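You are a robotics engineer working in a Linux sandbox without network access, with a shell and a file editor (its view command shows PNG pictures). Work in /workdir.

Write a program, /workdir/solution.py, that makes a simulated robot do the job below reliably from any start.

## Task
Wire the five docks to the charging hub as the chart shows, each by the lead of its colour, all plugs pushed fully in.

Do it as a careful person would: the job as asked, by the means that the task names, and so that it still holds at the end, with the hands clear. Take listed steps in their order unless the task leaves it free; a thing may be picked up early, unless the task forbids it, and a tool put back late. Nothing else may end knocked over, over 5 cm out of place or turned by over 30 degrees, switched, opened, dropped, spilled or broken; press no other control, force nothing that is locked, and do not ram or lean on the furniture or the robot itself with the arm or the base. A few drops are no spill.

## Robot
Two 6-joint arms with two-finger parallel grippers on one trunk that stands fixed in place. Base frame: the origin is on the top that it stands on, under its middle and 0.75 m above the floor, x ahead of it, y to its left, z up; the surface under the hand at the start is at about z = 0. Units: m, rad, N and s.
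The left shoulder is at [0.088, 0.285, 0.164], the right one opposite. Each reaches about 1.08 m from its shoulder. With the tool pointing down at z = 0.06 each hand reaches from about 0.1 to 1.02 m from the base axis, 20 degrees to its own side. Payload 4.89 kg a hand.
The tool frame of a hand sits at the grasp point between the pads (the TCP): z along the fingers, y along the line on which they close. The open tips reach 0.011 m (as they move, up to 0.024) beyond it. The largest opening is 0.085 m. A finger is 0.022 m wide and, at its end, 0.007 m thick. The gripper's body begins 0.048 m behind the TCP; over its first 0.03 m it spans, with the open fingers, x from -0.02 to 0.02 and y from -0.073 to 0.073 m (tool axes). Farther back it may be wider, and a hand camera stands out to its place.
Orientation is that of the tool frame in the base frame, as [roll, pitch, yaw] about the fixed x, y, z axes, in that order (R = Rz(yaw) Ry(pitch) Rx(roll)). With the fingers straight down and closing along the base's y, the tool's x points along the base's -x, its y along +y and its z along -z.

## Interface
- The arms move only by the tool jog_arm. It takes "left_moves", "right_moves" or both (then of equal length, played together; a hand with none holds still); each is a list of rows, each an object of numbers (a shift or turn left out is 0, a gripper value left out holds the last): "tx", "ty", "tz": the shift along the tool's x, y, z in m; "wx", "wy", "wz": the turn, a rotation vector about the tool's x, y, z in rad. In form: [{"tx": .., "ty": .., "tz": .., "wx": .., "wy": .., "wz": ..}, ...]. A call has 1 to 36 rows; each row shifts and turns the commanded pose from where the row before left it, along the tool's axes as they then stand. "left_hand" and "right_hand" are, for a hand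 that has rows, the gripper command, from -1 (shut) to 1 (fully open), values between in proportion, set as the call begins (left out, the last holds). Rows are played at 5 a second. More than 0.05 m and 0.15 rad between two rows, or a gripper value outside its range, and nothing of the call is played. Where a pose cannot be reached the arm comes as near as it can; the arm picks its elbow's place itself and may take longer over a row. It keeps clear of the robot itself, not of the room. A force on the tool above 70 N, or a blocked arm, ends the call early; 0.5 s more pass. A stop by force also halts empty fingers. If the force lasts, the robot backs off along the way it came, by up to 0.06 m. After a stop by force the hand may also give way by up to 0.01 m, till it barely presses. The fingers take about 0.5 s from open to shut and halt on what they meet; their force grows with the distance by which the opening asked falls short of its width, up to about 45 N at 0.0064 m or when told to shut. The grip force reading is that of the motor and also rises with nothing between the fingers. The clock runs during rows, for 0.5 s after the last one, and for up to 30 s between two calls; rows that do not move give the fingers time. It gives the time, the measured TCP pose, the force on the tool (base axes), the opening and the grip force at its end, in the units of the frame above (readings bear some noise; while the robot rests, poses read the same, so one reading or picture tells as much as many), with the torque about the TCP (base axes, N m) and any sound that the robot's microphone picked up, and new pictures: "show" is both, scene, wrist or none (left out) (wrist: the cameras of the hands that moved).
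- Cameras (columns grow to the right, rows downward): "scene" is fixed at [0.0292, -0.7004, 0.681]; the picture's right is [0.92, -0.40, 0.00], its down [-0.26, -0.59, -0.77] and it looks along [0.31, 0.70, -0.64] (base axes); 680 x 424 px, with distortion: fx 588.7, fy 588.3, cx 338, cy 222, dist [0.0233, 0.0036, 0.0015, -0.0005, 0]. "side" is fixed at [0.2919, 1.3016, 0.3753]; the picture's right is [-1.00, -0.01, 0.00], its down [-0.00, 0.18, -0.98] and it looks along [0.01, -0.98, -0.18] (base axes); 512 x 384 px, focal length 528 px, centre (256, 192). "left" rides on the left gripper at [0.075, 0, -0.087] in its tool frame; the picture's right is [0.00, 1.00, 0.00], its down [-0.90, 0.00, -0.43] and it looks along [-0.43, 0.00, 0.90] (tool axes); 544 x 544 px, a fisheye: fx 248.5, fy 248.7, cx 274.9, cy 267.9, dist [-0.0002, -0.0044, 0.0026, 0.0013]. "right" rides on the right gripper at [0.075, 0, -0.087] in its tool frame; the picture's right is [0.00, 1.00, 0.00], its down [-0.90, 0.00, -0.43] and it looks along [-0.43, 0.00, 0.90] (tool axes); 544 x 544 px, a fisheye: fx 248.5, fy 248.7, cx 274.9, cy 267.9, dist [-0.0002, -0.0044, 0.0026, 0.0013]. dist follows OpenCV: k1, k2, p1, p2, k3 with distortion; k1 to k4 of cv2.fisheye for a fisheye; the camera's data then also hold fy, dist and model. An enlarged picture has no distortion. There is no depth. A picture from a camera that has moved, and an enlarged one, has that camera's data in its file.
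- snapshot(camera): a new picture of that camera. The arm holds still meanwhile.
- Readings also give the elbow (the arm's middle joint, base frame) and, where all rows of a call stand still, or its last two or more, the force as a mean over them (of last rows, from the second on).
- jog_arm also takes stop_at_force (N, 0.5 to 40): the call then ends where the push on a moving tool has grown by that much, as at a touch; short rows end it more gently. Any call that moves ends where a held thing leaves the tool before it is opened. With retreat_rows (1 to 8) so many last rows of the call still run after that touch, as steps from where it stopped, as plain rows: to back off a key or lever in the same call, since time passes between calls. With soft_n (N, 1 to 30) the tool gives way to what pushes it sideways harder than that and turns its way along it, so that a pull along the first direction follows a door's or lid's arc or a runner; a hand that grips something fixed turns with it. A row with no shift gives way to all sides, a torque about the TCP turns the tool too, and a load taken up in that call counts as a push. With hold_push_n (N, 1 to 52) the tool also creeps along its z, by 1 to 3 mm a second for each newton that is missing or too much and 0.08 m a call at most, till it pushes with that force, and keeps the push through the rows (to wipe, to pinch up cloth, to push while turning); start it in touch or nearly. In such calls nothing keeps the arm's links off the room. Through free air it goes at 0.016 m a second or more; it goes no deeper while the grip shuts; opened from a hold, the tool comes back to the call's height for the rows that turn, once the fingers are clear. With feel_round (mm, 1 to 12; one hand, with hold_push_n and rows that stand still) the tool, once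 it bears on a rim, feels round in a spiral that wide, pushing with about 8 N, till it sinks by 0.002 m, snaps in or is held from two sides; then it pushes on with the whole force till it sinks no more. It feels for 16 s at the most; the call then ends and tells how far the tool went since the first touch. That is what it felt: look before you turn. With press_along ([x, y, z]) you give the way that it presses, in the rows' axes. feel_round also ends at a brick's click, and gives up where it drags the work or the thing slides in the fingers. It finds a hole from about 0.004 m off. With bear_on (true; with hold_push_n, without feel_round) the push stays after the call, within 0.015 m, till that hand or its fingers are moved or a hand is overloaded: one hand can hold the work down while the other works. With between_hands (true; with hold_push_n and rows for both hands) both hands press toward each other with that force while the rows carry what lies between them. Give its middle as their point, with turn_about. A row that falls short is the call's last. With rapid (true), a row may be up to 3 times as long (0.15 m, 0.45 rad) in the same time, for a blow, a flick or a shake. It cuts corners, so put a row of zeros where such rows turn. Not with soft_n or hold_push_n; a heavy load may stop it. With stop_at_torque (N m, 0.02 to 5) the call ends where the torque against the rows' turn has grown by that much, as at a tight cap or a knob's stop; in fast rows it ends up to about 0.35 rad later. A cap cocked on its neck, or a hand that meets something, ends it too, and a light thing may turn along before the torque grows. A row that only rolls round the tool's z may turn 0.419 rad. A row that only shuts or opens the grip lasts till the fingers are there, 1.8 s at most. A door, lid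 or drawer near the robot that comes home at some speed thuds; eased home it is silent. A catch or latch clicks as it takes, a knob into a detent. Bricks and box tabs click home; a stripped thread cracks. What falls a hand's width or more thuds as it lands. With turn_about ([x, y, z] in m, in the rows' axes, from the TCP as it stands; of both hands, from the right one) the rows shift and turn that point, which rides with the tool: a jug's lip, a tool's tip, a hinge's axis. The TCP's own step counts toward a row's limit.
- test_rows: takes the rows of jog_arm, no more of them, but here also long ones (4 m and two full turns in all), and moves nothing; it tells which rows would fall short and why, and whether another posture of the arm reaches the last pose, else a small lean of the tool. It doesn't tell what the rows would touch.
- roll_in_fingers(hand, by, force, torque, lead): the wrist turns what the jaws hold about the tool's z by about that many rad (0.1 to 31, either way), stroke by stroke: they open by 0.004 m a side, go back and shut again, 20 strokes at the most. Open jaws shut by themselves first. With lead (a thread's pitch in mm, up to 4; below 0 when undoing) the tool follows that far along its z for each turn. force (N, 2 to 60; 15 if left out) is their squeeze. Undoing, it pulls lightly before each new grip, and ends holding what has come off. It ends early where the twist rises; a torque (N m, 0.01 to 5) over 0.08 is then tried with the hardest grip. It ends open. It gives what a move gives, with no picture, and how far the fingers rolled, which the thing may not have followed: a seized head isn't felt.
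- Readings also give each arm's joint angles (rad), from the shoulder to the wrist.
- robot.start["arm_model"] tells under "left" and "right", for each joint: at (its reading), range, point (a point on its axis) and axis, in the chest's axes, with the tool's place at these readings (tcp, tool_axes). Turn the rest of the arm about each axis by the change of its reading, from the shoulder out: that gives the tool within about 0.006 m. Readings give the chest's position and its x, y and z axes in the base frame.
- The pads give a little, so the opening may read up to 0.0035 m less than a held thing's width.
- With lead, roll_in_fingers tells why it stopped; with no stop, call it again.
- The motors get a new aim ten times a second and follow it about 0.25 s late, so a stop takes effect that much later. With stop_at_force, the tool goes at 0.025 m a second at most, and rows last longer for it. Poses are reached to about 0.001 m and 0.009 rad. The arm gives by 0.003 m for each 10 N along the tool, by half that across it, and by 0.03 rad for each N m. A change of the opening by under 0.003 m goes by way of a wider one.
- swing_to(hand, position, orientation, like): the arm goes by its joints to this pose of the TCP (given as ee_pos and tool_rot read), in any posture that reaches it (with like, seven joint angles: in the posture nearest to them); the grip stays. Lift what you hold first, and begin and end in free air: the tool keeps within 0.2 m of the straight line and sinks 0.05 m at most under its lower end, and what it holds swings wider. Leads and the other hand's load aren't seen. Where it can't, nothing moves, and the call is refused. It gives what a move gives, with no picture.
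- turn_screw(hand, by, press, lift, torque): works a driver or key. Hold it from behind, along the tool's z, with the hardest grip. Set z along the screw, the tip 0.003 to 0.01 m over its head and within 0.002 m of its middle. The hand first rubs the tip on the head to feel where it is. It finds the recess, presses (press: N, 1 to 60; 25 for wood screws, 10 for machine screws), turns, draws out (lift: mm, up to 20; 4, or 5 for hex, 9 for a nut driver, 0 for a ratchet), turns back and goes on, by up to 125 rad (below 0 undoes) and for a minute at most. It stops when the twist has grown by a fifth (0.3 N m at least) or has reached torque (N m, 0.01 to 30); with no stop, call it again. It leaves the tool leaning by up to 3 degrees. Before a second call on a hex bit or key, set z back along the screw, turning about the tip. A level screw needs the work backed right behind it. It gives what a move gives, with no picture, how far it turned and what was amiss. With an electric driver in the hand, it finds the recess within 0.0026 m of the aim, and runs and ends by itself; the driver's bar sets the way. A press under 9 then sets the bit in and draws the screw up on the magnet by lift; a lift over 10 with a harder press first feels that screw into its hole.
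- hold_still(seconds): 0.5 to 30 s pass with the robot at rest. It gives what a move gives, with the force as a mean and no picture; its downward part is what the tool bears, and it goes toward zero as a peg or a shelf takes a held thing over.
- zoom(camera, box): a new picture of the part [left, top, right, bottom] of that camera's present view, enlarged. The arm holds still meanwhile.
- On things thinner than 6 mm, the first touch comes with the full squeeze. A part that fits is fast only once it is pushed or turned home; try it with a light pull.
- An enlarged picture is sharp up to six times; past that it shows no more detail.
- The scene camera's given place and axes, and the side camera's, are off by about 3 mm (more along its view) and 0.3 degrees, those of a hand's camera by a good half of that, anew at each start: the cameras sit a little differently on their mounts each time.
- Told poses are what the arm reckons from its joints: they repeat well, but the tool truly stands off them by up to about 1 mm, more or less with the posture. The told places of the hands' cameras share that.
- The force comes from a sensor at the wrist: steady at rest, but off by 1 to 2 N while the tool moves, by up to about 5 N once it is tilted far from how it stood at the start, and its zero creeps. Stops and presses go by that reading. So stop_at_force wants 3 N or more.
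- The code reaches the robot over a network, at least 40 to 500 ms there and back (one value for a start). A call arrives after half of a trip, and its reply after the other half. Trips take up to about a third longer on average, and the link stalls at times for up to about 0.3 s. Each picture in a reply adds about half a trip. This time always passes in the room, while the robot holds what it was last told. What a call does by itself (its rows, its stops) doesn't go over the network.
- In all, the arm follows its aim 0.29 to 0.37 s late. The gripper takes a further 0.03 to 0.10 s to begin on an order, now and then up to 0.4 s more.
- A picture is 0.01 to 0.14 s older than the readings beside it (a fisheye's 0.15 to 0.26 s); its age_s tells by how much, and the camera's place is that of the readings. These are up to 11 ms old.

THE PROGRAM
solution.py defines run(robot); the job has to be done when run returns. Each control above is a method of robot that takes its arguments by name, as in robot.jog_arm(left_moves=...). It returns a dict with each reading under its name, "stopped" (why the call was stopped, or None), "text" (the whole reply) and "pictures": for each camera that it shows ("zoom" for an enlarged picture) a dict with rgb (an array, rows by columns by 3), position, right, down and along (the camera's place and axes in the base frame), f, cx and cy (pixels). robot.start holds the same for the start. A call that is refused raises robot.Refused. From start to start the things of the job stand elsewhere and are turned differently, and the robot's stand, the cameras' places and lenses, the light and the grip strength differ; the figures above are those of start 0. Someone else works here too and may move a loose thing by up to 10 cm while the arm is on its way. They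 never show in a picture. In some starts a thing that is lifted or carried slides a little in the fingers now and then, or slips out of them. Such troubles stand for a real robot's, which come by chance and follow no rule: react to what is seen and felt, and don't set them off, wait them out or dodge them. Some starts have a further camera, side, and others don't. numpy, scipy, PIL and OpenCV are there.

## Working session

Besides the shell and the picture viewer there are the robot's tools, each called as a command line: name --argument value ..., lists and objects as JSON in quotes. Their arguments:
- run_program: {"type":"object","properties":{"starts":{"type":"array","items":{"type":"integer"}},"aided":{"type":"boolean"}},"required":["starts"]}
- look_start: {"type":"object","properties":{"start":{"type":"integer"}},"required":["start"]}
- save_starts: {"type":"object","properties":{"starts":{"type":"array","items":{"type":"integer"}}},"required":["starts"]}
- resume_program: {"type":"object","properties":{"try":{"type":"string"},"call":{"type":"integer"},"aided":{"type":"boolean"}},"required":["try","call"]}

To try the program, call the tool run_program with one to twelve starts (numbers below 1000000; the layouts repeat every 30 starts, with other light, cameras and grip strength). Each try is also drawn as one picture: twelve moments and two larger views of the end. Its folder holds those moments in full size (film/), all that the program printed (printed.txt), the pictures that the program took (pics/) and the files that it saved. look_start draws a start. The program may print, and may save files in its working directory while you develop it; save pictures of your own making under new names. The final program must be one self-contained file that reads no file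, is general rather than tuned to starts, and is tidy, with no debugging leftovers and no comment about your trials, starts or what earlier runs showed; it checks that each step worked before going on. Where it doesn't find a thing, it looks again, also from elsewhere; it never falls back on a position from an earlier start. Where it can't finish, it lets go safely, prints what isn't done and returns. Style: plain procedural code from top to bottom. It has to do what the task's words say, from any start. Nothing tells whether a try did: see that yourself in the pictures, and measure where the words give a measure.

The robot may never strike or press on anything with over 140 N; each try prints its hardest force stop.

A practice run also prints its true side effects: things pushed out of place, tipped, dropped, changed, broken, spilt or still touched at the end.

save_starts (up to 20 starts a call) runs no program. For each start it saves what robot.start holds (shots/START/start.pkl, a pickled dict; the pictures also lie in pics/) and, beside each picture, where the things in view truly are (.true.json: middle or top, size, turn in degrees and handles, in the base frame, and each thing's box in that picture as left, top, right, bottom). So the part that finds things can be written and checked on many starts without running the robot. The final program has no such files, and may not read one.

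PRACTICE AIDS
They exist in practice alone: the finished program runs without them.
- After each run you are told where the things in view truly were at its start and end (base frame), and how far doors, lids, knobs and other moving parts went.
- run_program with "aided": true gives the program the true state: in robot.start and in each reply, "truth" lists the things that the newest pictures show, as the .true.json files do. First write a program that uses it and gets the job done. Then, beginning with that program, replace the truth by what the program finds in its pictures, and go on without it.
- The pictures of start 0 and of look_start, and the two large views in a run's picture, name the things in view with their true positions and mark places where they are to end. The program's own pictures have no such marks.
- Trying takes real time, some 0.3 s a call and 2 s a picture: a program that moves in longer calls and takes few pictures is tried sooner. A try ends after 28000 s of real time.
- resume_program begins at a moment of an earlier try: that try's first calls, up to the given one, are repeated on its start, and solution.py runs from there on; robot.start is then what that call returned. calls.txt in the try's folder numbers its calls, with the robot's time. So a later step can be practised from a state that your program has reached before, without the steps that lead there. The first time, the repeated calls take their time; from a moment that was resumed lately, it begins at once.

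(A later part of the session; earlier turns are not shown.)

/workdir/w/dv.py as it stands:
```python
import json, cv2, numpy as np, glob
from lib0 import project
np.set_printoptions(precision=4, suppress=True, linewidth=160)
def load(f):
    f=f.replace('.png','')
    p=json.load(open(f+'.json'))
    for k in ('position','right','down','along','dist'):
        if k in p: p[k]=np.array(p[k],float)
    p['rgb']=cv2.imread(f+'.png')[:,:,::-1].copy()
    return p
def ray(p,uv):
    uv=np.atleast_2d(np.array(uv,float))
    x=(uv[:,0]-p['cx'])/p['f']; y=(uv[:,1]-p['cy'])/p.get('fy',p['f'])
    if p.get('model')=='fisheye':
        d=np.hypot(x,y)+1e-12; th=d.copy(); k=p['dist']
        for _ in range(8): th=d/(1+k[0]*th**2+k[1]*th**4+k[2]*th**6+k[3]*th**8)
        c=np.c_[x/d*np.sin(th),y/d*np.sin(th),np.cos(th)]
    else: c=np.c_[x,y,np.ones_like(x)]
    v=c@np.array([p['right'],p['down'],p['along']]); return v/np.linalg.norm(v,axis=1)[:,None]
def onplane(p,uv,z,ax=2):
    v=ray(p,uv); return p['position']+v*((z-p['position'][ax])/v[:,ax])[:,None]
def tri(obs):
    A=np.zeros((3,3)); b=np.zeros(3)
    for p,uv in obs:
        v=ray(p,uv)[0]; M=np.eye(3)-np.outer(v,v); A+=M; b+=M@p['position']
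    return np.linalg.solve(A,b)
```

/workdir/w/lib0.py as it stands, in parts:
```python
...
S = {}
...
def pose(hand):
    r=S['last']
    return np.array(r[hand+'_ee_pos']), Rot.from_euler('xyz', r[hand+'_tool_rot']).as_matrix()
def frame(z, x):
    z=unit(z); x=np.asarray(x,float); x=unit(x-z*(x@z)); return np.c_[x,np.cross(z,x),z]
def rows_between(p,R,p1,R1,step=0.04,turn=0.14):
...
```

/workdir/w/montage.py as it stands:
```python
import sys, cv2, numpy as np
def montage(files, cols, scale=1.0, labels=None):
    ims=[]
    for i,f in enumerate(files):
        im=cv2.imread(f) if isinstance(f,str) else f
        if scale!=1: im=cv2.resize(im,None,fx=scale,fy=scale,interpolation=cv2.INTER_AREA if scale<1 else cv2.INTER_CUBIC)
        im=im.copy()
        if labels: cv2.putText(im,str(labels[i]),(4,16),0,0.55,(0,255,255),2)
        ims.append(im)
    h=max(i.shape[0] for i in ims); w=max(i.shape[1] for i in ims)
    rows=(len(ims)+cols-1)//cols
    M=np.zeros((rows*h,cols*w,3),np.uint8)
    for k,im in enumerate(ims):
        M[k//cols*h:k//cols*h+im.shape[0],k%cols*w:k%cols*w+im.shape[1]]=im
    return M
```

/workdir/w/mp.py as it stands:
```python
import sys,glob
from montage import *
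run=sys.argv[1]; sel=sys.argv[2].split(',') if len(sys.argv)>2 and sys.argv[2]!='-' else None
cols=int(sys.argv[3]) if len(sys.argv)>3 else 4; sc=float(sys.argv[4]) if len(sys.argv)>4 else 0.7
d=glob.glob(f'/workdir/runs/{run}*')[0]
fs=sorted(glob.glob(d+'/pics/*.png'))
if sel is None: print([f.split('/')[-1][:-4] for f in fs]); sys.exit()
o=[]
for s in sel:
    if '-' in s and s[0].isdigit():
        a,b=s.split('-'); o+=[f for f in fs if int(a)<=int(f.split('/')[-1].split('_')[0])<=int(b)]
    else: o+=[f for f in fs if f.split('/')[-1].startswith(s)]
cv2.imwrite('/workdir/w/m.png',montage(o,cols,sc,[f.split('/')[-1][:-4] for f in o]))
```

resume_program --try "005_start0" --call 26 --aided true

```text
start 0: the program ran to its end; ended at 106 s after 56 calls; force stops 0; side effects: yellow charge lead a is still touched; picture: runs/006_start0/film.png
truly, at the start (base frame, m): red charging lead middle [0.196, 0.275, 0.002]; red wide plug middle [0.205, 0.17, 0.005], turned -163.0 degrees; red small plug middle [0.247, 0.185, 0.004], turned -163.0 degrees; blue charging lead middle [0.259, 0.153, 0.004]; blue wide plug middle [0.171, 0.091, 0.005], turned 164.0 degrees; blue small plug middle [0.213, 0.078, 0.006], turned 164.0 degrees; green charging lead middle [0.204, -0.246, 0.002]; green wide plug middle [0.191, -0.142, 0.005], turned -5.0 degrees; green small plug middle [0.235, -0.147, 0.004], turned -5.0 degrees; yellow charging lead middle [0.386, 0.278, 0.002]; yellow wide plug middle [0.368, 0.175, 0.005], turned -178.0 degrees; yellow small plug middle [0.412, 0.176, 0.006], turned -178.0 degrees; white charging lead middle [0.137, -0.147, 0.002]; white wide plug middle [0.174, -0.049, 0.005], turned -33.0 degrees; white small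 plug middle [0.21, -0.074, 0.004], turned -33.0 degrees; docked torch middle [0.548, -0.135, 0.088], turned -90.0 degrees
truly, at the end (base frame, m): red charging lead middle [0.196, 0.275, 0.002]; red wide plug middle [0.205, 0.17, 0.005], turned -163.0 degrees; red small plug middle [0.247, 0.185, 0.004], turned -163.0 degrees; blue charging lead middle [0.259, 0.153, 0.004]; blue wide plug middle [0.171, 0.091, 0.005], turned 164.0 degrees; blue small plug middle [0.213, 0.078, 0.006], turned 164.0 degrees; green charging lead middle [0.204, -0.246, 0.002]; green wide plug middle [0.191, -0.142, 0.005], turned -5.0 degrees; green small plug middle [0.235, -0.147, 0.004], turned -5.0 degrees; yellow charging lead middle [0.383, 0.045, 0.038]; yellow wide plug middle [0.374, 0.001, 0.056], turned 89.0 degrees; yellow small plug middle [0.272, 0.074, 0.01], turned 67.0 degrees; white charging lead middle [0.137, -0.147, 0.002]; white wide plug middle [0.174, -0.049, 0.005], turned -33.0 degrees; white small plug middle [0.21, -0.074, 0.004], turned -33.0 degrees; docked torch middle [0.548, -0.135, 0.088], turned -90.0 degrees
, 0.001 , 0.0867]), 'right': array([ 0.0007,  1.    , -0.0008]), 'down': array([0.4785, 0.0003, 0.878 ]), 'along': array([ 0.878 , -0.001 , -0.4785]), 'f': 1439.6, 'cx': 271.1, 'cy': 89.0, 'age_s': 0.231, 'rgb': (544, 544, 3)}
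zoom 280.5622332312081 217.03104138082261 {'position': array([ 0.3695, -0.1936,  0.206 ]), 'right': array([ 1.    , -0.001 ,  0.0001]), 'down': array([-0.0008, -0.79  , -0.613 ]), 'along': array([ 0.0007,  0.613 , -0.7901]), 'f': 1402.8, 'cx': 240.4, 'cy': 577.4, 'age_s': 0.222, 'rgb': (544, 544, 3)}
left t 90.8 at [0.3573 0.0006 0.0593] err mm [ 0.8 -0.4  1.3] deg [-0.1669 -0.5238  0.1443] F [-5.3, -6.7, 43.5] w 0.0166 44.7
     [] None
left t 92.0 at [0.3571 0.0006 0.0588] err mm [ 0.6 -0.4 -0.2] deg [ 0.0281  0.336  -0.0719] F [-2.9, -8.3, 43.5] w 0.0166 44.8
     [] None
left t 93.1 at [0.3571 0.0006 0.0586] err mm [ 0.6 -0.4 -1.4] deg [-0.2627  0.1067 -0.0923] F [-2.1, -9.5, 38.9] w 0.0166 45.2
     [] None
left t 94.3 at [0.357  0.0008 0.0586] err mm [ 0.5 -0.2 -2.4] deg [-0.4037  0.1061 -0.0762] F [0.2, -13.8, 33.1] w 0.0166 45.1
     [] None
left t 95.4 at [0.3572 0.0006 0.0588] err mm [ 0.7 -0.4 -3.2] deg [ 0.1706  0.5075 -0.2031] F [2.0, -15.7, 23.9] w 0.0166 44.6
     [] None
left t 96.5 at [0.3568 0.0007 0.0587] err mm [ 0.3 -0.3 -4.3] deg [-0.0749  0.1068  0.039 ] F [5.5, -19.2, 13.2] w 0.0166 45.1
     [] None
left t 97.7 at [0.3569 0.001  0.059 ] err mm [ 0.4  0.  -5. ] deg [-0.0755  0.6225  0.0393] F [7.2, -21.4, 2.2] w 0.0166 44.8
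     [] None
left t 98.9 at [0.3566 0.0014 0.0594] err mm [ 0.1  0.4 -5.6] deg [-0.0171  0.7372 -0.3337] F [8.4, -21.5, -11.3] w 0.0173 44.6
     [] None
left t 100.0 at [0.3545 0.0077 0.0684] err mm [-2.   6.7  2.4] deg [ 1.6703 -0.0166  0.5629] F [-0.4, 2.6, -1.4] w 0.0173 44.4
     ['heard: pop'] None
left t 101.2 at [0.3562 0.0004 0.068 ] err mm [-0.3 -0.6  1. ] deg [0.2626 0.1071 0.2748] F [-0.8, 1.9, -0.2] w 0.0173 44.7
     [] None
left t 102.3 at [0.3564 0.0014 0.0677] err mm [-0.1  0.4 -0.3] deg [-0.1703  0.3928  0.2602] F [-1.3, 1.9, -0.3] w 0.0173 44.7
     [] None
left t 103.4 at [ 0.3569 -0.      0.069 ] err mm [ 0.4 -1.   0. ] deg [-0.0199 -0.2941 -0.3339] F [-0.8, 1.9, -0.3] w 0.0173 44.7
     [] None
left t 104.5 at [0.3563 0.0013 0.0695] err mm [-0.2  0.3 -0.5] deg [ 0.0751 -0.2941  0.2584] F [-0.4, 2.4, -0.9] w 0.0173 45.2
     [] None
left t 105.7 at [0.3563 0.0013 0.0711] err mm [-0.2  0.3  0.1] deg [ 0.2167  0.2206 -0.2845] F [0.0, 2.2, -0.8] w 0.0173 44.6
     [] None
```

```bash
cd /workdir; grep -v "^zoom\|\[\] None" runs/006_start0/printed.txt | cut -c1-170 | head -56; cd w; python3 mp.py 006;  python3 mp.py 006 20-100 3 0.8
```

```text
OFFSET (0.003, 0)
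left t 37.5 at [0.3595 0.0013 0.0731] err mm [0.  0.3 0.1] deg [0.0747 0.1069 0.1435] F [-0.5, 1.5, -0.7] w 0.0173 44.6
STOPPED stopped in row 8 (left hand): the force on the tool changed by as much as was asked; the commanded pose now lies on the row's line, as far along as the tool got
left t 39.9 at [0.3591 0.0012 0.0698] err mm [-0.4  0.2  4.8] deg [0.0747 0.1069 0.1435] F [-0.5, 2.4, 0.5] w 0.0173 45.2
     ["stopped in row 8 (left hand): the force on the tool changed by as much as was asked; the commanded pose now lies on the row's line, as far along as the tool got"] 
OFFSET (0.002, 0)
left t 41.0 at [0.3587 0.0001 0.0727] err mm [ 0.2 -0.9 -0.3] deg [0.0747 0.1642 0.1435] F [-1.0, 1.8, -0.7] w 0.0173 45.0
STOPPED stopped in row 7 (left hand): the force on the tool changed by as much as was asked; the commanded pose now lies on the row's line, as far along as the tool got
left t 43.1 at [0.3586 0.0002 0.0697] err mm [ 0.1 -0.8  4.7] deg [ 0.0276 -0.1224 -0.1863] F [-0.7, 1.8, 0.4] w 0.0173 44.3
     ["stopped in row 7 (left hand): the force on the tool changed by as much as was asked; the commanded pose now lies on the row's line, as far along as the tool got"] 
OFFSET (0.001, 0)
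left t 44.4 at [0.3574 0.0016 0.0728] err mm [-0.1  0.6 -0.2] deg [ 0.0276 -0.1224 -0.1863] F [-0.7, 2.4, -0.5] w 0.0166 45.1
STOPPED stopped in row 7 (left hand): the force on the tool changed by as much as was asked; the commanded pose now lies on the row's line, as far along as the tool got
left t 46.5 at [0.3575 0.0011 0.0701] err mm [0.  0.1 5.1] deg [-0.1686 -0.1222 -0.2095] F [0.3, 0.8, -1.6] w 0.0166 44.7
     ["stopped in row 7 (left hand): the force on the tool changed by as much as was asked; the commanded pose now lies on the row's line, as far along as the tool got"] 
OFFSET (-0.003, 0)
left t 47.6 at [0.3534 0.0014 0.0735] err mm [-0.1  0.4  0.5] deg [0.0742 0.3935 0.2579] F [-0.6, 2.3, -0.9] w 0.0166 45.1
STOPPED stopped in row 6 (left hand): the force on the tool changed by as much as was asked; the commanded pose now lies on the row's line, as far along as the tool got
left t 49.6 at [0.3536 0.0013 0.0713] err mm [0.1 0.3 6.3] deg [0.0743 0.3362 0.258 ] F [-0.8, 1.7, -0.1] w 0.0166 44.5
     ["stopped in row 6 (left hand): the force on the tool changed by as much as was asked; the commanded pose now lies on the row's line, as far along as the tool got"] 
OFFSET (-0.002, 0)
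left t 50.8 at [0.3542 0.0012 0.073 ] err mm [-0.3  0.2  0. ] deg [-0.0748 -0.1795 -0.1437] F [-0.1, 2.3, -0.6] w 0.0166 45.2
STOPPED stopped in row 9 (left hand): the force on the tool changed by as much as was asked; the commanded pose now lies on the row's line, as far along as the tool got
left t 53.4 at [0.355  0.0008 0.0686] err mm [ 0.5 -0.2  3.6] deg [-0.1685 -0.2941 -0.2098] F [0.3, 1.7, -0.5] w 0.0166 44.8
     ["stopped in row 9 (left hand): the force on the tool changed by as much as was asked; the commanded pose now lies on the row's line, as far along as the tool got"] 
OFFSET (-0.001, 0)
left t 54.6 at [0.3553 0.0008 0.0736] err mm [-0.2 -0.2  0.6] deg [0.0745 0.2216 0.258 ] F [-0.2, 2.0, -0.8] w 0.0166 44.7
STOPPED stopped in row 9 (left hand): the force on the tool changed by as much as was asked; the commanded pose now lies on the row's line, as far along as the tool got
left t 57.1 at [0.3557 0.0003 0.0687] err mm [ 0.2 -0.7  3.7] deg [0.0276 0.1069 0.2253] F [0.6, 1.6, -0.4] w 0.0166 44.7
     ["stopped in row 9 (left hand): the force on the tool changed by as much as was asked; the commanded pose now lies on the row's line, as far along as the tool got"] 
OFFSET (0, 0.003)
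left t 58.3 at [0.3562 0.0049 0.0726] err mm [-0.3  0.9 -0.4] deg [ 0.0752  0.2213 -0.1536] F [-0.5, 1.8, -1.3] w 0.0166 45.3
STOPPED stopped in row 6 (left hand): the force on the tool changed by as much as was asked; the commanded pose now lies on the row's line, as far along as the tool got
left t 60.3 at [0.356  0.0044 0.0712] err mm [-0.5  0.4  6.2] deg [-0.1685 -0.3514 -0.2098] F [-0.9, 1.8, 0.5] w 0.0166 44.6
     ["stopped in row 6 (left hand): the force on the tool changed by as much as was asked; the commanded pose now lies on the row's line, as far along as the tool got"] 
OFFSET (0, 0.002)
left t 61.4 at [0.3566 0.0031 0.0732] err mm [0.1 0.1 0.2] deg [0.0745 0.1643 0.2581] F [-0.6, 1.9, -1.4] w 0.0166 44.9
STOPPED stopped in row 6 (left hand): the force on the tool changed by as much as was asked; the commanded pose now lies on the row's line, as far along as the tool got
left t 63.4 at [0.3565 0.0033 0.0712] err mm [0.  0.3 6.2] deg [ 0.0748 -0.0075  0.3728] F [-0.3, 1.8, -0.3] w 0.0166 45.2
     ["stopped in row 6 (left hand): the force on the tool changed by as much as was asked; the commanded pose now lies on the row's line, as far along as the tool got"] 
OFFSET (0, -0.003)
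left t 64.5 at [ 0.356  -0.002   0.0735] err mm [-0.5  0.   0.5] deg [ 0.0747 -0.0081 -0.5546] F [-0.5, 2.0, -0.9] w 0.0166 45.2
STOPPED stopped in row 6 (left hand): the force on the tool changed by as much as was asked; the commanded pose now lies on the row's line, as far along as the tool got
left t 66.4 at [ 0.3566 -0.0023  0.0712] err mm [ 0.1 -0.3  6.2] deg [ 0.0743 -0.1797 -0.1534] F [-0.2, 2.1, -0.1] w 0.0166 44.7
     ["stopped in row 6 (left hand): the force on the tool changed by as much as was asked; the commanded pose now lies on the row's line, as far along as the tool got"] 
OFFSET (0, -0.002)
left t 67.6 at [ 0.3568 -0.0012  0.0729] err mm [ 0.3 -0.2 -0.1] deg [ 0.0745 -0.1224 -0.1534] F [-0.3, 1.9, -1.0] w 0.0166 44.5
STOPPED stopped in row 5 (left hand): the force on the tool changed by as much as was asked; the commanded pose now lies on the row's line, as far along as the tool got
left t 69.3 at [ 0.356  -0.0008  0.0706] err mm [-0.5  0.2  5.6] deg [ 0.0745 -0.1797 -0.0388] F [-0.3, 1.7, -0.6] w 0.0166 45.0
     ["stopped in row 5 (left hand): the force on the tool changed by as much as was asked; the commanded pose now lies on the row's line, as far along as the tool got"] 
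left t 70.6 at [0.3571 0.0011 0.0725] err mm [ 0.6  0.1 -0.5] deg [-0.2169  0.6224 -0.0585] F [-0.6, 1.8, -0.5] w 0.0166 44.3
    {'name': 'yellow wide plug', 'centre': [0.375, 0.001, 0.054], 'size': [0.017, 0.009, 0.045], 'yaw': 90.0, 'tilt': 2, 'foot_top_z': [0.031, 0.076]}
left t 73.1 at [0.3564 0.0008 0.0708] err mm [-0.1 -0.2  0.8] deg [ 0.0278 -0.0077 -0.0039] F [-2.2, 1.8, 0.4] w 0.0166 44.4
left t 74.3 at [0.3563 0.0009 0.0698] err mm [-0.2 -0.1  0.8] deg [-0.0277 -0.1796  0.0038] F [-0.8, 2.4, 2.4] w 0.0166 45.2
left t 75.4 at [0.356  0.0008 0.0686] err mm [-0.5 -0.2  0.6] deg [-0.2618 -0.2944 -0.0932] F [-1.7, 0.3, 4.7] w 0.0166 44.9
left t 76.6 at [0.3563 0.0003 0.0681] err mm [-0.2 -0.7  1.1] deg [0.0747 0.1069 0.1435] F [-1.2, -0.3, 5.3] w 0.0166 45.2
['032_side', '058_left', '059_zoom', '060_right', '061_zoom', '079_left', '080_zoom', '082_right', '083_zoom']
```

View /workdir/w/m.png

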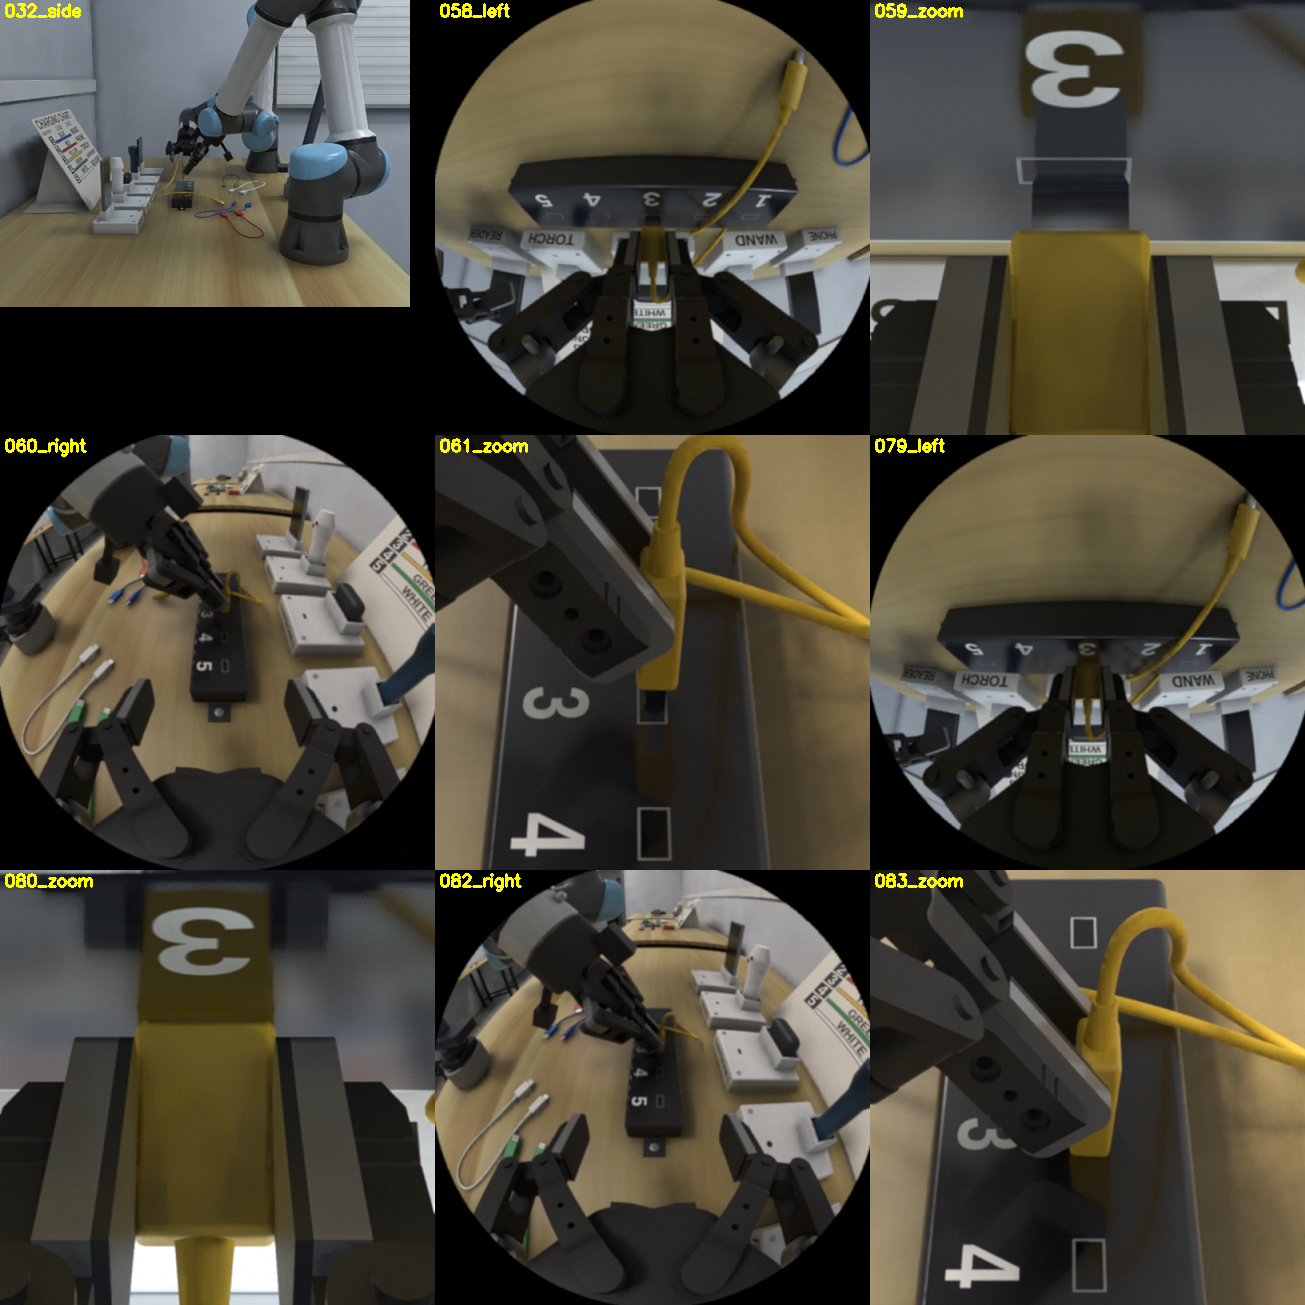

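```bash
cd /workdir; grep -v "^zoom\|\[\] None" runs/006_start0/printed.txt | cut -c1-170 | sed -n 56,76p; ls runs/006_start0/pics; cd w; python3 -c "
from dv import *
d='../runs/006_start0/pics/'
a=load(d+'083_zoom')
print(a['position'])
# finger face at y ~ -0.0085-0.007
print(onplane(a,np.array([(1040-870,1157-870),(1110-870,1105-870),(1071-870,1155-870),(1110-870,1155-870)])/0.8,-0.009,1))
"
```

```text
left t 76.6 at [0.3563 0.0003 0.0681] err mm [-0.2 -0.7  1.1] deg [0.0747 0.1069 0.1435] F [-1.2, -0.3, 5.3] w 0.0166 45.2
left t 77.7 at [0.3564 0.0005 0.0672] err mm [-0.1 -0.5  1.2] deg [-0.1689  0.1066  0.0879] F [-3.1, -2.0, 8.5] w 0.0166 44.8
left t 78.8 at [0.356  0.0006 0.0662] err mm [-0.5 -0.4  1.2] deg [-0.0747 -0.1223 -0.0758] F [-3.9, -1.6, 10.5] w 0.0166 45.0
left t 80.0 at [0.3566 0.0005 0.0632] err mm [ 0.1 -0.5 -0.8] deg [-0.0747  0.2215 -0.1434] F [-6.9, -3.3, 9.0] w 0.0166 44.7
     ['heard: snap'] None
left t 81.1 at [0.3562 0.0004 0.0628] err mm [-0.3 -0.6 -0.2] deg [ 0.0744 -0.2943 -0.0387] F [-5.3, -4.9, 8.0] w 0.0166 44.5
left t 82.3 at [0.3561 0.001  0.0623] err mm [-0.4  0.   0.3] deg [-0.4963 -0.1244  0.1437] F [-5.3, -6.6, 9.9] w 0.0166 45.1
left t 83.4 at [0.3564 0.0007 0.0623] err mm [-0.1 -0.3  1.3] deg [ 0.1689  0.1066 -0.0879] F [-8.9, -5.5, 12.9] w 0.0166 45.5
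left t 84.5 at [0.3562 0.0008 0.0621] err mm [-0.3 -0.2  2.1] deg [-0.0193 -0.2369 -0.1047] F [-7.7, -8.4, 17.4] w 0.0166 44.6
left t 85.7 at [0.3563 0.0008 0.062 ] err mm [-0.2 -0.2  3. ] deg [-0.019  -0.2942  0.0099] F [-10.3, -6.6, 25.1] w 0.0166 45.3
left t 86.9 at [0.3569 0.0005 0.0618] err mm [ 0.4 -0.5  3.8] deg [ 0.0749 -0.5806  0.144 ] F [-10.5, -5.1, 33.3] w 0.0166 44.4
left t 88.0 at [0.3573 0.0004 0.0606] err mm [ 0.8 -0.6  3.6] deg [-0.168  -0.8671 -0.1533] F [-7.2, -5.7, 40.4] w 0.0166 44.5
    {'name': 'yellow wide plug', 'centre': [0.375, 0.0, 0.044], 'size': [0.017, 0.009, 0.045], 'yaw': 90.0, 'tilt': 4, 'foot_top_z': [0.021, 0.066]}
left t 90.8 at [0.3573 0.0006 0.0593] err mm [ 0.8 -0.4  1.3] deg [-0.1669 -0.5238  0.1443] F [-5.3, -6.7, 43.5] w 0.0166 44.7
left t 92.0 at [0.3571 0.0006 0.0588] err mm [ 0.6 -0.4 -0.2] deg [ 0.0281  0.336  -0.0719] F [-2.9, -8.3, 43.5] w 0.0166 44.8
left t 93.1 at [0.3571 0.0006 0.0586] err mm [ 0.6 -0.4 -1.4] deg [-0.2627  0.1067 -0.0923] F [-2.1, -9.5, 38.9] w 0.0166 45.2
left t 94.3 at [0.357  0.0008 0.0586] err mm [ 0.5 -0.2 -2.4] deg [-0.4037  0.1061 -0.0762] F [0.2, -13.8, 33.1] w 0.0166 45.1
left t 95.4 at [0.3572 0.0006 0.0588] err mm [ 0.7 -0.4 -3.2] deg [ 0.1706  0.5075 -0.2031] F [2.0, -15.7, 23.9] w 0.0166 44.6
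left t 96.5 at [0.3568 0.0007 0.0587] err mm [ 0.3 -0.3 -4.3] deg [-0.0749  0.1068  0.039 ] F [5.5, -19.2, 13.2] w 0.0166 45.1
left t 97.7 at [0.3569 0.001  0.059 ] err mm [ 0.4  0.  -5. ] deg [-0.0755  0.6225  0.0393] F [7.2, -21.4, 2.2] w 0.0166 44.8
left t 98.9 at [0.3566 0.0014 0.0594] err mm [ 0.1  0.4 -5.6] deg [-0.0171  0.7372 -0.3337] F [8.4, -21.5, -11.3] w 0.0173 44.6
032_side.json
032_side.png
058_left.json
058_left.png
059_zoom.json
059_zoom.png
060_right.json
060_right.png
061_zoom.json
061_zoom.png
079_left.json
079_left.png
080_zoom.json
080_zoom.png
082_right.json
082_right.png
083_zoom.json
083_zoom.png
[ 0.3695 -0.1936  0.206 ]
[[ 0.3647 -0.009   0.0318]
 [ 0.3799 -0.009   0.0469]
 [ 0.3716 -0.009   0.0324]
 [ 0.3803 -0.009   0.0324]]
```

```bash
cd /workdir; cat > w/lib1.py <<'E'
AIM={}
def init(robot):
    S['robot']=robot; S['last']=robot.start
    for h in ('left','right'): AIM[h]=pose(h)
def ori(psi,th):
    h=np.array([np.cos(np.radians(psi)),np.sin(np.radians(psi)),0]); up=np.array([0,0,1.]); th=np.radians(th)
    return frame(h*np.sin(th)-up*np.cos(th),h*np.cos(th)+up*np.sin(th))
def mv(hand,p1,R1=None,step=0.04,turn=0.14,quiet=False,**kw):
    p,R=AIM[hand]
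    if R1 is None: R1=R
    p1=np.asarray(p1,float)
    rows=rows_between(p,R,p1,R1,step,turn)
    AIM[hand]=(p1,R1)
    while rows:
        r=S['robot'].jog_arm(**{hand+'_moves':rows[:36]},**kw); S['last']=r; rows=rows[36:]
        if r['stopped']: AIM[hand]=pose(hand); break
    if not quiet: rep(hand,r,p1,R1)
    return r
def rep(hand,r,p1,R1):
    p,R=pose(hand)
    print(hand,'t',r['clock'],'at',p,'err',np.round((p-p1)*1e3,1),np.round(np.degrees(Rot.from_matrix(R@R1.T).as_rotvec()),2),'F',r[hand+'_force'],'w',r[hand+'_grip_width'],[l[:200] for l in r['text'].split('\n') if not l.startswith(('left_','right_','chest','clock','left j','right j'))])
def T(r,name):
    for t in r['truth']:
        if t['name']==name: return t
def tr(r,*names):
    for n in names: print('   ',T(r,n))
E
cat w/lib0.py w/lib1.py > solution.py; cat >> solution.py <<'E'
def run(robot):
    init(robot)
    R2=ori(180,-35)
    base=np.array([0.3555,0.001,0.0])
    for off,feel in [((0,0),0),((0.0012,0.001),0),((0,0),3),((0.0015,0.0015),3),((-0.002,0.001),3),((0,0.003),4),((0.003,0),4),((-0.003,-0.003),5)]:
        print('OFFSET',off,feel)
        p=base+[off[0],off[1],0.075]
        r=mv('left',p,R2)
        r=mv('left',p-[0,0,0.008],R2,step=0.002,stop_at_force=3)
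        kw=dict(feel_round=feel) if feel else dict(soft_n=2)
        r=robot.jog_arm(left_moves=[{}]*(3 if feel else 10),hold_push_n=16,press_along=[float(v) for v in R2.T@[0,0,-1]],**kw); S['last']=r; rep('left',r,p,R2)
        r=robot.hold_still(seconds=0.5); S['last']=r; rep('left',r,p,R2)
        AIM['left']=pose('left')
        r=mv('left',AIM['left'][0]+[0,0,0.02],step=0.002,show='wrist'); tr(r,'yellow wide plug')
        AIM['left']=pose('left')
E
```

```text
(no output)
```

resume_program --try "005_start0" --call 26 --aided true

```text
start 0: the program ran to its end; ended at 141 s after 40 calls; force stops 0; side effects: yellow charge lead a is still touched; picture: runs/007_start0/film.png
truly, at the start (base frame, m): red charging lead middle [0.196, 0.275, 0.002]; red wide plug middle [0.205, 0.17, 0.005], turned -163.0 degrees; red small plug middle [0.247, 0.185, 0.004], turned -163.0 degrees; blue charging lead middle [0.259, 0.153, 0.004]; blue wide plug middle [0.171, 0.091, 0.005], turned 164.0 degrees; blue small plug middle [0.213, 0.078, 0.006], turned 164.0 degrees; green charging lead middle [0.204, -0.246, 0.002]; green wide plug middle [0.191, -0.142, 0.005], turned -5.0 degrees; green small plug middle [0.235, -0.147, 0.004], turned -5.0 degrees; yellow charging lead middle [0.386, 0.278, 0.002]; yellow wide plug middle [0.368, 0.175, 0.005], turned -178.0 degrees; yellow small plug middle [0.412, 0.176, 0.006], turned -178.0 degrees; white charging lead middle [0.137, -0.147, 0.002]; white wide plug middle [0.174, -0.049, 0.005], turned -33.0 degrees; white small plug middle [0.21, -0.074, 0.004], turned -33.0 degrees; docked torch middle [0.548, -0.135, 0.088], turned -90.0 degrees
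truly, at the end (base frame, m): red charging lead middle [0.196, 0.275, 0.002]; red wide plug middle [0.205, 0.17, 0.005], turned -163.0 degrees; red small plug middle [0.247, 0.185, 0.004], turned -163.0 degrees; blue charging lead middle [0.259, 0.153, 0.004]; blue wide plug middle [0.171, 0.091, 0.005], turned 164.0 degrees; blue small plug middle [0.213, 0.078, 0.006], turned 164.0 degrees; green charging lead middle [0.204, -0.246, 0.002]; green wide plug middle [0.191, -0.142, 0.005], turned -5.0 degrees; green small plug middle [0.235, -0.147, 0.004], turned -5.0 degrees; yellow charging lead middle [0.383, 0.04, 0.041]; yellow wide plug middle [0.375, 0.0, 0.064], turned 90.0 degrees; yellow small plug middle [0.274, 0.074, 0.01], turned 64.0 degrees; white charging lead middle [0.137, -0.147, 0.002]; white wide plug middle [0.174, -0.049, 0.005], turned -33.0 degrees; white small plug middle [0.21, -0.074, 0.004], turned -33.0 degrees; docked torch middle [0.548, -0.135, 0.088], turned -90.0 degrees
[0.3552 0.0012 0.0809] err [-0.2  0.6  0.4] [-0.09  0.06 -0.01] F [-0.6, 2.1, -0.9] w 0.0166 ['heard: pop']
    {'name': 'yellow wide plug', 'centre': [0.374, 0.001, 0.064], 'size': [0.017, 0.009, 0.045], 'yaw': 89.0, 'tilt': 2, 'foot_top_z': [0.042, 0.087]}
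OFFSET (0.003, 0) 4
left t 114.4 at [0.3587 0.0006 0.0746] err [ 0.2 -0.4 -0.4] [ 0.03 -0.41  0.04] F [-0.3, 1.4, -1.4] w 0.0166 []
left t 116.2 at [0.3583 0.0007 0.0694] err [-0.2 -0.3  2.4] [-0.02 -0.29  0.02] F [-1.6, 2.3, -0.6] w 0.0166 ["stopped in row 4 (left hand): the force on the tool changed by as much as was asked; the commanded pose now lies on the row's line, as far along as the tool got"]
left t 119.9 at [0.3557 0.0003 0.0601] err [ -2.8  -0.7 -14.9] [-0.3  -2.7  -0.02] F [-0.2, 1.9, 1.0] w 0.0166 ['the left tool went since the first touch: [-0.0025, -0.0004, -0.0088]', 'heard: snap', 'stopped in row 3 (left hand): it sank and bears again, or is held from two sides; the commanded pose is now the measured one']
left t 121.2 at [0.3558 0.0003 0.0601] err [ -2.7  -0.7 -14.9] [-0.3  -2.59 -0.02] F [-0.5, 1.8, -0.4] w 0.0166 []
left t 124.4 at [0.3562 0.0003 0.0794] err [ 0.4  0.  -0.7] [0. 0. 0.] F [-0.5, 1.8, -0.7] w 0.0166 ['heard: pop']
    {'name': 'yellow wide plug', 'centre': [0.375, 0.0, 0.063], 'size': [0.017, 0.009, 0.045], 'yaw': 90.0, 'tilt': 3, 'foot_top_z': [0.04, 0.086]}
OFFSET (-0.003, -0.003) 5
left t 125.7 at [ 0.3518 -0.0018  0.0751] err [-0.7  0.2  0.1] [-0.26 -0.12 -0.09] F [-0.1, 2.0, -0.9] w 0.0166 []
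left t 127.5 at [ 0.3521 -0.0017  0.0697] err [-0.4  0.3  2.7] [-0.17 -0.18 -0.03] F [0.0, 1.9, 0.6] w 0.0166 ["stopped in row 4 (left hand): the force on the tool changed by as much as was asked; the commanded pose now lies on the row's line, as far along as the tool got"]
left t 136.2 at [0.3555 0.0001 0.0602] err [  3.    2.1 -14.8] [-0.07 -1.73  0.15] F [-0.7, 1.7, 1.4] w 0.0166 ['the left tool went since the first touch: [0.0034, 0.0016, -0.0092]', 'heard: snap', 'stopped in row 3 (left hand): it sank and bears again, or is held from two sides; the commanded pose is now the measured one']
left t 137.5 at [0.3555 0.0001 0.0602] err [  3.    2.1 -14.8] [-0.07 -1.73  0.15] F [-0.4, 1.9, 0.0] w 0.0166 []
left t 140.5 at [0.3552 0.0002 0.0806] err [-0.3  0.1  0.4] [-0.    0.11 -0.11] F [-0.4, 2.6, -0.8] w 0.0166 ['heard: pop']
    {'name': 'yellow wide plug', 'centre': [0.374, 0.0, 0.064], 'size': [0.017, 0.009, 0.045], 'yaw': 90.0, 'tilt': 2, 'foot_top_z': [0.041, 0.086]}
```

```bash
cd /workdir; cat runs/007*/printed.txt | sed 's/stopped in row [0-9]* (left hand): the force on the tool changed.*got/STOP/' | cut -c1-420
```

```text
OFFSET (0, 0) 0
left t 37.5 at [0.3553 0.001  0.075 ] err [-0.2  0.   0. ] [0.07 0.11 0.14] F [-0.4, 1.5, -0.8] w 0.0173 []
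left t 39.2 at [0.3553 0.0006 0.0694] err [-0.2 -0.4  2.4] [0.07 0.22 0.14] F [-1.2, 2.3, -1.3] w 0.0173 ["STOP"]
left t 42.2 at [0.3549 0.0005 0.0606] err [ -0.6  -0.5 -14.4] [-0.26 -0.81  0.13] F [-0.9, 0.5, 14.8] w 0.0166 ['heard: snap']
left t 43.5 at [0.3549 0.0005 0.0606] err [ -0.6  -0.5 -14.4] [-0.26 -0.81  0.13] F [-0.7, 0.6, 14.9] w 0.0166 []
left t 46.6 at [0.3551 0.0013 0.0737] err [ 0.2  0.8 -6.9] [ 0.52  0.8  -0.04] F [-0.4, 2.0, -1.2] w 0.0166 ['heard: pop']
    {'name': 'yellow wide plug', 'centre': [0.374, 0.001, 0.057], 'size': [0.017, 0.009, 0.045], 'yaw': 90.0, 'tilt': 1, 'foot_top_z': [0.034, 0.079]}
OFFSET (0.0012, 0.001) 0
left t 47.9 at [0.3564 0.002  0.0758] err [-0.3  0.   0.8] [ 0.26 -0.01  0.09] F [-0.7, 2.5, -1.4] w 0.0166 []
left t 49.6 at [0.3565 0.0016 0.0689] err [-0.2 -0.4  1.9] [ 0.17 -0.07  0.03] F [-0.8, 0.7, 2.2] w 0.0166 []
left t 52.6 at [0.3552 0.0006 0.0603] err [ -1.5  -1.4 -14.7] [-0.31 -0.75 -0.13] F [-0.5, 0.4, 13.2] w 0.0166 ['heard: snap']
left t 53.9 at [0.3552 0.0006 0.0603] err [ -1.5  -1.4 -14.7] [-0.31 -0.75 -0.13] F [-0.2, 0.2, 13.2] w 0.0166 []
left t 56.9 at [0.3564 0.0029 0.0741] err [ 1.2  2.3 -6.2] [-0.    0.97 -0.  ] F [-0.2, 2.5, -1.2] w 0.0166 ['heard: pop']
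    {'name': 'yellow wide plug', 'centre': [0.375, 0.002, 0.057], 'size': [0.017, 0.009, 0.045], 'yaw': 90.0, 'tilt': 2, 'foot_top_z': [0.034, 0.08]}
OFFSET (0, 0) 3
left t 58.2 at [0.3551 0.0008 0.0749] err [-0.4 -0.2 -0.1] [ 0.17 -0.01 -0.2 ] F [-0.2, 2.2, -1.0] w 0.0166 []
left t 60.4 at [0.3555 0.0005 0.0677] err [ 0.  -0.5  0.7] [ 0.17 -0.24 -0.03] F [0.1, 1.9, 0.3] w 0.0166 ["STOP"]
left t 64.3 at [0.3544 0.     0.0599] err [ -1.1  -1.  -15.1] [ 0.73 -1.73  0.61] F [0.1, 1.8, 0.4] w 0.0166 ['the left tool went since the first touch: [-0.0009, -0.0005, -0.0062]', 'heard: snap', 'stopped in row 3 (left hand): it sank and bears again, or is held from two sides; the commanded pose is now the measured one']
left t 65.6 at [0.3544 0.     0.06  ] err [ -1.1  -1.  -15. ] [ 0.73 -1.73  0.61] F [-0.2, 2.2, -0.3] w 0.0166 []
left t 68.7 at [ 0.3546 -0.0001  0.0804] err [ 0.2 -0.1  0.4] [-0.    0.11 -0.  ] F [-0.5, 1.8, -1.1] w 0.0166 ['heard: pop']
    {'name': 'yellow wide plug', 'centre': [0.374, 0.0, 0.064], 'size': [0.017, 0.009, 0.045], 'yaw': 90.0, 'tilt': 0, 'foot_top_z': [0.041, 0.086]}
OFFSET (0.0015, 0.0015) 3
left t 70.0 at [0.3571 0.0023 0.0753] err [ 0.1 -0.2  0.3] [ 0.07 -0.18 -0.04] F [-0.9, 1.8, -0.8] w 0.0166 []
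left t 71.8 at [0.3569 0.0023 0.0696] err [-0.1 -0.2  2.6] [ 0.07 -0.18 -0.04] F [-0.7, 1.8, 0.3] w 0.0166 ["STOP"]
left t 77.8 at [0.3558 0.0001 0.0603] err [ -1.2  -2.4 -14.7] [-0.25 -1.27  0.48] F [0.0, 1.9, 0.3] w 0.0166 ['the left tool went since the first touch: [-0.0011, -0.0022, -0.0089]', 'heard: snap', 'stopped in row 3 (left hand): it sank and bears again, or is held from two sides; the commanded pose is now the measured one']
left t 79.1 at [0.3559 0.0001 0.0603] err [ -1.1  -2.4 -14.7] [-0.25 -1.21  0.48] F [-0.6, 1.5, -1.0] w 0.0166 []
left t 82.0 at [0.3565 0.0003 0.0801] err [ 0.6  0.2 -0.2] [-0.09 -0.    0.05] F [-0.7, 2.4, -1.3] w 0.0166 ['heard: pop']
    {'name': 'yellow wide plug', 'centre': [0.376, 0.0, 0.063], 'size': [0.017, 0.009, 0.045], 'yaw': 90.0, 'tilt': 3, 'foot_top_z': [0.041, 0.086]}
OFFSET (-0.002, 0.001) 3
left t 83.3 at [0.3527 0.0022 0.0756] err [-0.8  0.2  0.6] [ 0.07 -0.29 -0.04] F [-0.4, 2.4, -0.7] w 0.0166 []
left t 85.1 at [0.3526 0.0019 0.0696] err [-0.9 -0.1  2.6] [ 0.07 -0.29 -0.04] F [-0.8, 1.7, -0.4] w 0.0166 ["STOP"]
left t 91.6 at [0.3545 0.0002 0.0601] err [  1.   -1.8 -14.9] [ 0.03 -1.78  0.23] F [-0.5, 2.1, 0.6] w 0.0166 ['the left tool went since the first touch: [0.002, -0.0017, -0.0092]', 'heard: snap', 'stopped in row 3 (left hand): it sank and bears again, or is held from two sides; the commanded pose is now the measured one']
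left t 92.9 at [0.3546 0.0002 0.0601] err [  1.1  -1.8 -14.9] [ 0.03 -1.78  0.23] F [-0.8, 1.7, 0.0] w 0.0166 []
left t 96.0 at [0.3543 0.0003 0.0806] err [-0.3  0.1  0.5] [-0.1  -0.    0.04] F [-0.6, 1.9, -1.5] w 0.0166 ['heard: pop']
    {'name': 'yellow wide plug', 'centre': [0.374, 0.0, 0.064], 'size': [0.017, 0.009, 0.045], 'yaw': 90.0, 'tilt': 0, 'foot_top_z': [0.041, 0.087]}
OFFSET (0, 0.003) 4
left t 97.3 at [0.3556 0.0041 0.0751] err [0.1 0.1 0.1] [ 0.07 -0.12 -0.27] F [-0.5, 2.0, -0.9] w 0.0166 []
left t 99.2 at [0.3558 0.0041 0.0697] err [0.3 0.1 2.7] [ 0.07 -0.18 -0.33] F [-0.8, 1.5, 0.3] w 0.0166 ["STOP"]
left t 108.5 at [0.3554 0.0006 0.0605] err [ -0.1  -3.4 -14.5] [-0.32 -1.38 -1.  ] F [-0.7, 1.9, 0.4] w 0.0166 ['the left tool went since the first touch: [-0.0002, -0.0034, -0.009]', 'heard: snap', 'stopped in row 3 (left hand): it sank and bears again, or is held from two sides; the commanded pose is now the measured one']
left t 109.9 at [0.3554 0.0006 0.0605] err [ -0.1  -3.4 -14.5] [-0.32 -1.38 -1.  ] F [-0.5, 1.7, -0.4] w 0.0166 []
left t 113.0 at [0.3552 0.0012 0.0809] err [-0.2  0.6  0.4] [-0.09  0.06 -0.01] F [-0.6, 2.1, -0.9] w 0.0166 ['heard: pop']
    {'name': 'yellow wide plug', 'centre': [0.374, 0.001, 0.064], 'size': [0.017, 0.009, 0.045], 'yaw': 89.0, 'tilt': 2, 'foot_top_z': [0.042, 0.087]}
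OFFSET (0.003, 0) 4
left t 114.4 at [0.3587 0.0006 0.0746] err [ 0.2 -0.4 -0.4] [ 0.03 -0.41  0.04] F [-0.3, 1.4, -1.4] w 0.0166 []
left t 116.2 at [0.3583 0.0007 0.0694] err [-0.2 -0.3  2.4] [-0.02 -0.29  0.02] F [-1.6, 2.3, -0.6] w 0.0166 ["STOP"]
left t 119.9 at [0.3557 0.0003 0.0601] err [ -2.8  -0.7 -14.9] [-0.3  -2.7  -0.02] F [-0.2, 1.9, 1.0] w 0.0166 ['the left tool went since the first touch: [-0.0025, -0.0004, -0.0088]', 'heard: snap', 'stopped in row 3 (left hand): it sank and bears again, or is held from two sides; the commanded pose is now the measured one']
left t 121.2 at [0.3558 0.0003 0.0601] err [ -2.7  -0.7 -14.9] [-0.3  -2.59 -0.02] F [-0.5, 1.8, -0.4] w 0.0166 []
left t 124.4 at [0.3562 0.0003 0.0794] err [ 0.4  0.  -0.7] [0. 0. 0.] F [-0.5, 1.8, -0.7] w 0.0166 ['heard: pop']
    {'name': 'yellow wide plug', 'centre': [0.375, 0.0, 0.063], 'size': [0.017, 0.009, 0.045], 'yaw': 90.0, 'tilt': 3, 'foot_top_z': [0.04, 0.086]}
OFFSET (-0.003, -0.003) 5
left t 125.7 at [ 0.3518 -0.0018  0.0751] err [-0.7  0.2  0.1] [-0.26 -0.12 -0.09] F [-0.1, 2.0, -0.9] w 0.0166 []
left t 127.5 at [ 0.3521 -0.0017  0.0697] err [-0.4  0.3  2.7] [-0.17 -0.18 -0.03] F [0.0, 1.9, 0.6] w 0.0166 ["STOP"]
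left t 136.2 at [0.3555 0.0001 0.0602] err [  3.    2.1 -14.8] [-0.07 -1.73  0.15] F [-0.7, 1.7, 1.4] w 0.0166 ['the left tool went since the first touch: [0.0034, 0.0016, -0.0092]', 'heard: snap', 'stopped in row 3 (left hand): it sank and bears again, or is held from two sides; the commanded pose is now the measured one']
left t 137.5 at [0.3555 0.0001 0.0602] err [  3.    2.1 -14.8] [-0.07 -1.73  0.15] F [-0.4, 1.9, 0.0] w 0.0166 []
left t 140.5 at [0.3552 0.0002 0.0806] err [-0.3  0.1  0.4] [-0.    0.11 -0.11] F [-0.4, 2.6, -0.8] w 0.0166 ['heard: pop']
    {'name': 'yellow wide plug', 'centre': [0.374, 0.0, 0.064], 'size': [0.017, 0.009, 0.045], 'yaw': 90.0, 'tilt': 2, 'foot_top_z': [0.041, 0.086]}
```

```bash
cd /workdir; ls . runs w; cd w; python3 -c "
from dv import *
import pickle
for i in (0,4,13,21,27,29):
    s=pickle.load(open(f'../shots/{i}/start.pkl','rb'))
    print(i,s['chest position'],s['chest axes'],s['left_ee_pos'],s['right_ee_pos'],s['arm_model']['left']['point'][0], s['left']['f'], s['left']['cx'], s['left']['dist'], s['left']['rgb'].shape) if 'left' in s else print(i,s['chest position'],s['chest axes'],s['left_ee_pos'],s['right_ee_pos'],s['arm_model']['left']['point'][0],[ (p['f'],p['cx'],p['cy'],p.get('model'),p['rgb'].shape) for p in s['pictures'].values()])
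E=[]
for i in range(30):
    s=pickle.load(open(f'../shots/{i}/start.pkl','rb'))
    E.append(list(s['left_ee_pos'])+list(s['right_ee_pos']))
E=np.array(E); print(E.min(0),E.max(0))
"
python3 -c "
from montage import *
cv2.imwrite('m.png',montage([f'../shots/{i}/pics/000_side.png' for i in (0,12,15,27)],2,1.6,[0,12,15,27]))"
```

```text
.:
pics
runs
shots
solution.py
start0
w

runs:
002_start1
004_start0
005_start0
006_start0
007_start0

w:
dv.py
lib0.py
lib1.py
m.png
m1.png
m2.png
montage.py
mp.py
sc0.png
sc1.png
sc2.png
sc3.png
sc4.png
truth.py
0 [0.0, 0.0, 0.1639] [[1.0, 0.0, 0.0], [0.0, 1.0, 0.0], [0.0, 0.0, 1.0]] [0.569, 0.3872, 0.3359] [0.551, -0.1065, 0.3172] [0.06, 0.42, 0.0] [(588.7, 338.0, 222.0, 'radial', (424, 680, 3)), (248.5, 274.9, 267.9, 'fisheye', (544, 544, 3)), (248.5, 274.9, 267.9, 'fisheye', (544, 544, 3)), (527.5, 256.0, 192.0, None, (384, 512, 3))]
4 [0.0002, 0.0, 0.1641] [[1.0, 0.0, 0.0], [0.0, 1.0, 0.0], [0.0, 0.0, 1.0]] [0.5754, 0.3062, 0.3377] [0.5561, -0.0735, 0.3457] [0.06, 0.42, 0.0] [(588.7, 338.0, 222.0, 'radial', (424, 680, 3)), (248.5, 274.9, 267.9, 'fisheye', (544, 544, 3)), (248.5, 274.9, 267.9, 'fisheye', (544, 544, 3)), (323.2, 256.0, 192.0, None, (384, 512, 3))]
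13 [0.0002, 0.0, 0.1642] [[1.0, -0.0002, 0.0], [0.0002, 1.0, 0.0], [0.0, 0.0, 1.0]] [0.528, 0.3968, 0.3087] [0.5566, -0.0707, 0.2512] [0.06, 0.42, 0.0] [(588.7, 338.0, 222.0, 'radial', (424, 680, 3)), (248.5, 274.9, 267.9, 'fisheye', (544, 544, 3)), (248.5, 274.9, 267.9, 'fisheye', (544, 544, 3)), (415.6, 256.0, 192.0, None, (384, 512, 3))]
21 [-0.0, -0.0002, 0.1639] [[1.0, -0.0002, 0.0], [0.0002, 1.0, 0.0], [0.0, 0.0, 1.0]] [0.5939, 0.4665, 0.2935] [0.5482, -0.1189, 0.2492] [0.06, 0.42, 0.0] [(271.3, 338.0, 222.0, 'radial', (424, 680, 3)), (248.5, 274.9, 267.9, 'fisheye', (544, 544, 3)), (248.5, 274.9, 267.9, 'fisheye', (544, 544, 3)), (527.5, 256.0, 192.0, None, (384, 512, 3))]
27 [-0.0001, 0.0001, 0.1641] [[1.0, -0.0002, 0.0], [0.0002, 1.0, 0.0], [0.0, 0.0, 1.0]] [0.5552, 0.4144, 0.2668] [0.5856, -0.1117, 0.2479] [0.06, 0.42, 0.0] [(356.0, 338.0, 222.0, 'radial', (424, 680, 3)), (248.5, 274.9, 267.9, 'fisheye', (544, 544, 3)), (248.5, 274.9, 267.9, 'fisheye', (544, 544, 3)), (440.3, 256.0, 192.0, None, (384, 512, 3))]
29 [-0.0001, 0.0001, 0.1642] [[1.0, -0.0002, 0.0], [0.0002, 1.0, 0.0], [0.0, 0.0, 1.0]] [0.6297, 0.2316, 0.2557] [0.5247, -0.1993, 0.2497] [0.06, 0.42, 0.0] [(562.2, 338.0, 222.0, 'radial', (424, 680, 3)), (248.5, 274.9, 267.9, 'fisheye', (544, 544, 3)), (248.5, 274.9, 267.9, 'fisheye', (544, 544, 3)), (409.7, 256.0, 192.0, None, (384, 512, 3))]
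[ 0.4849  0.0886  0.2489  0.487  -0.4067  0.2468] [ 0.6593  0.4886  0.3542  0.6626 -0.0563  0.3539]
```

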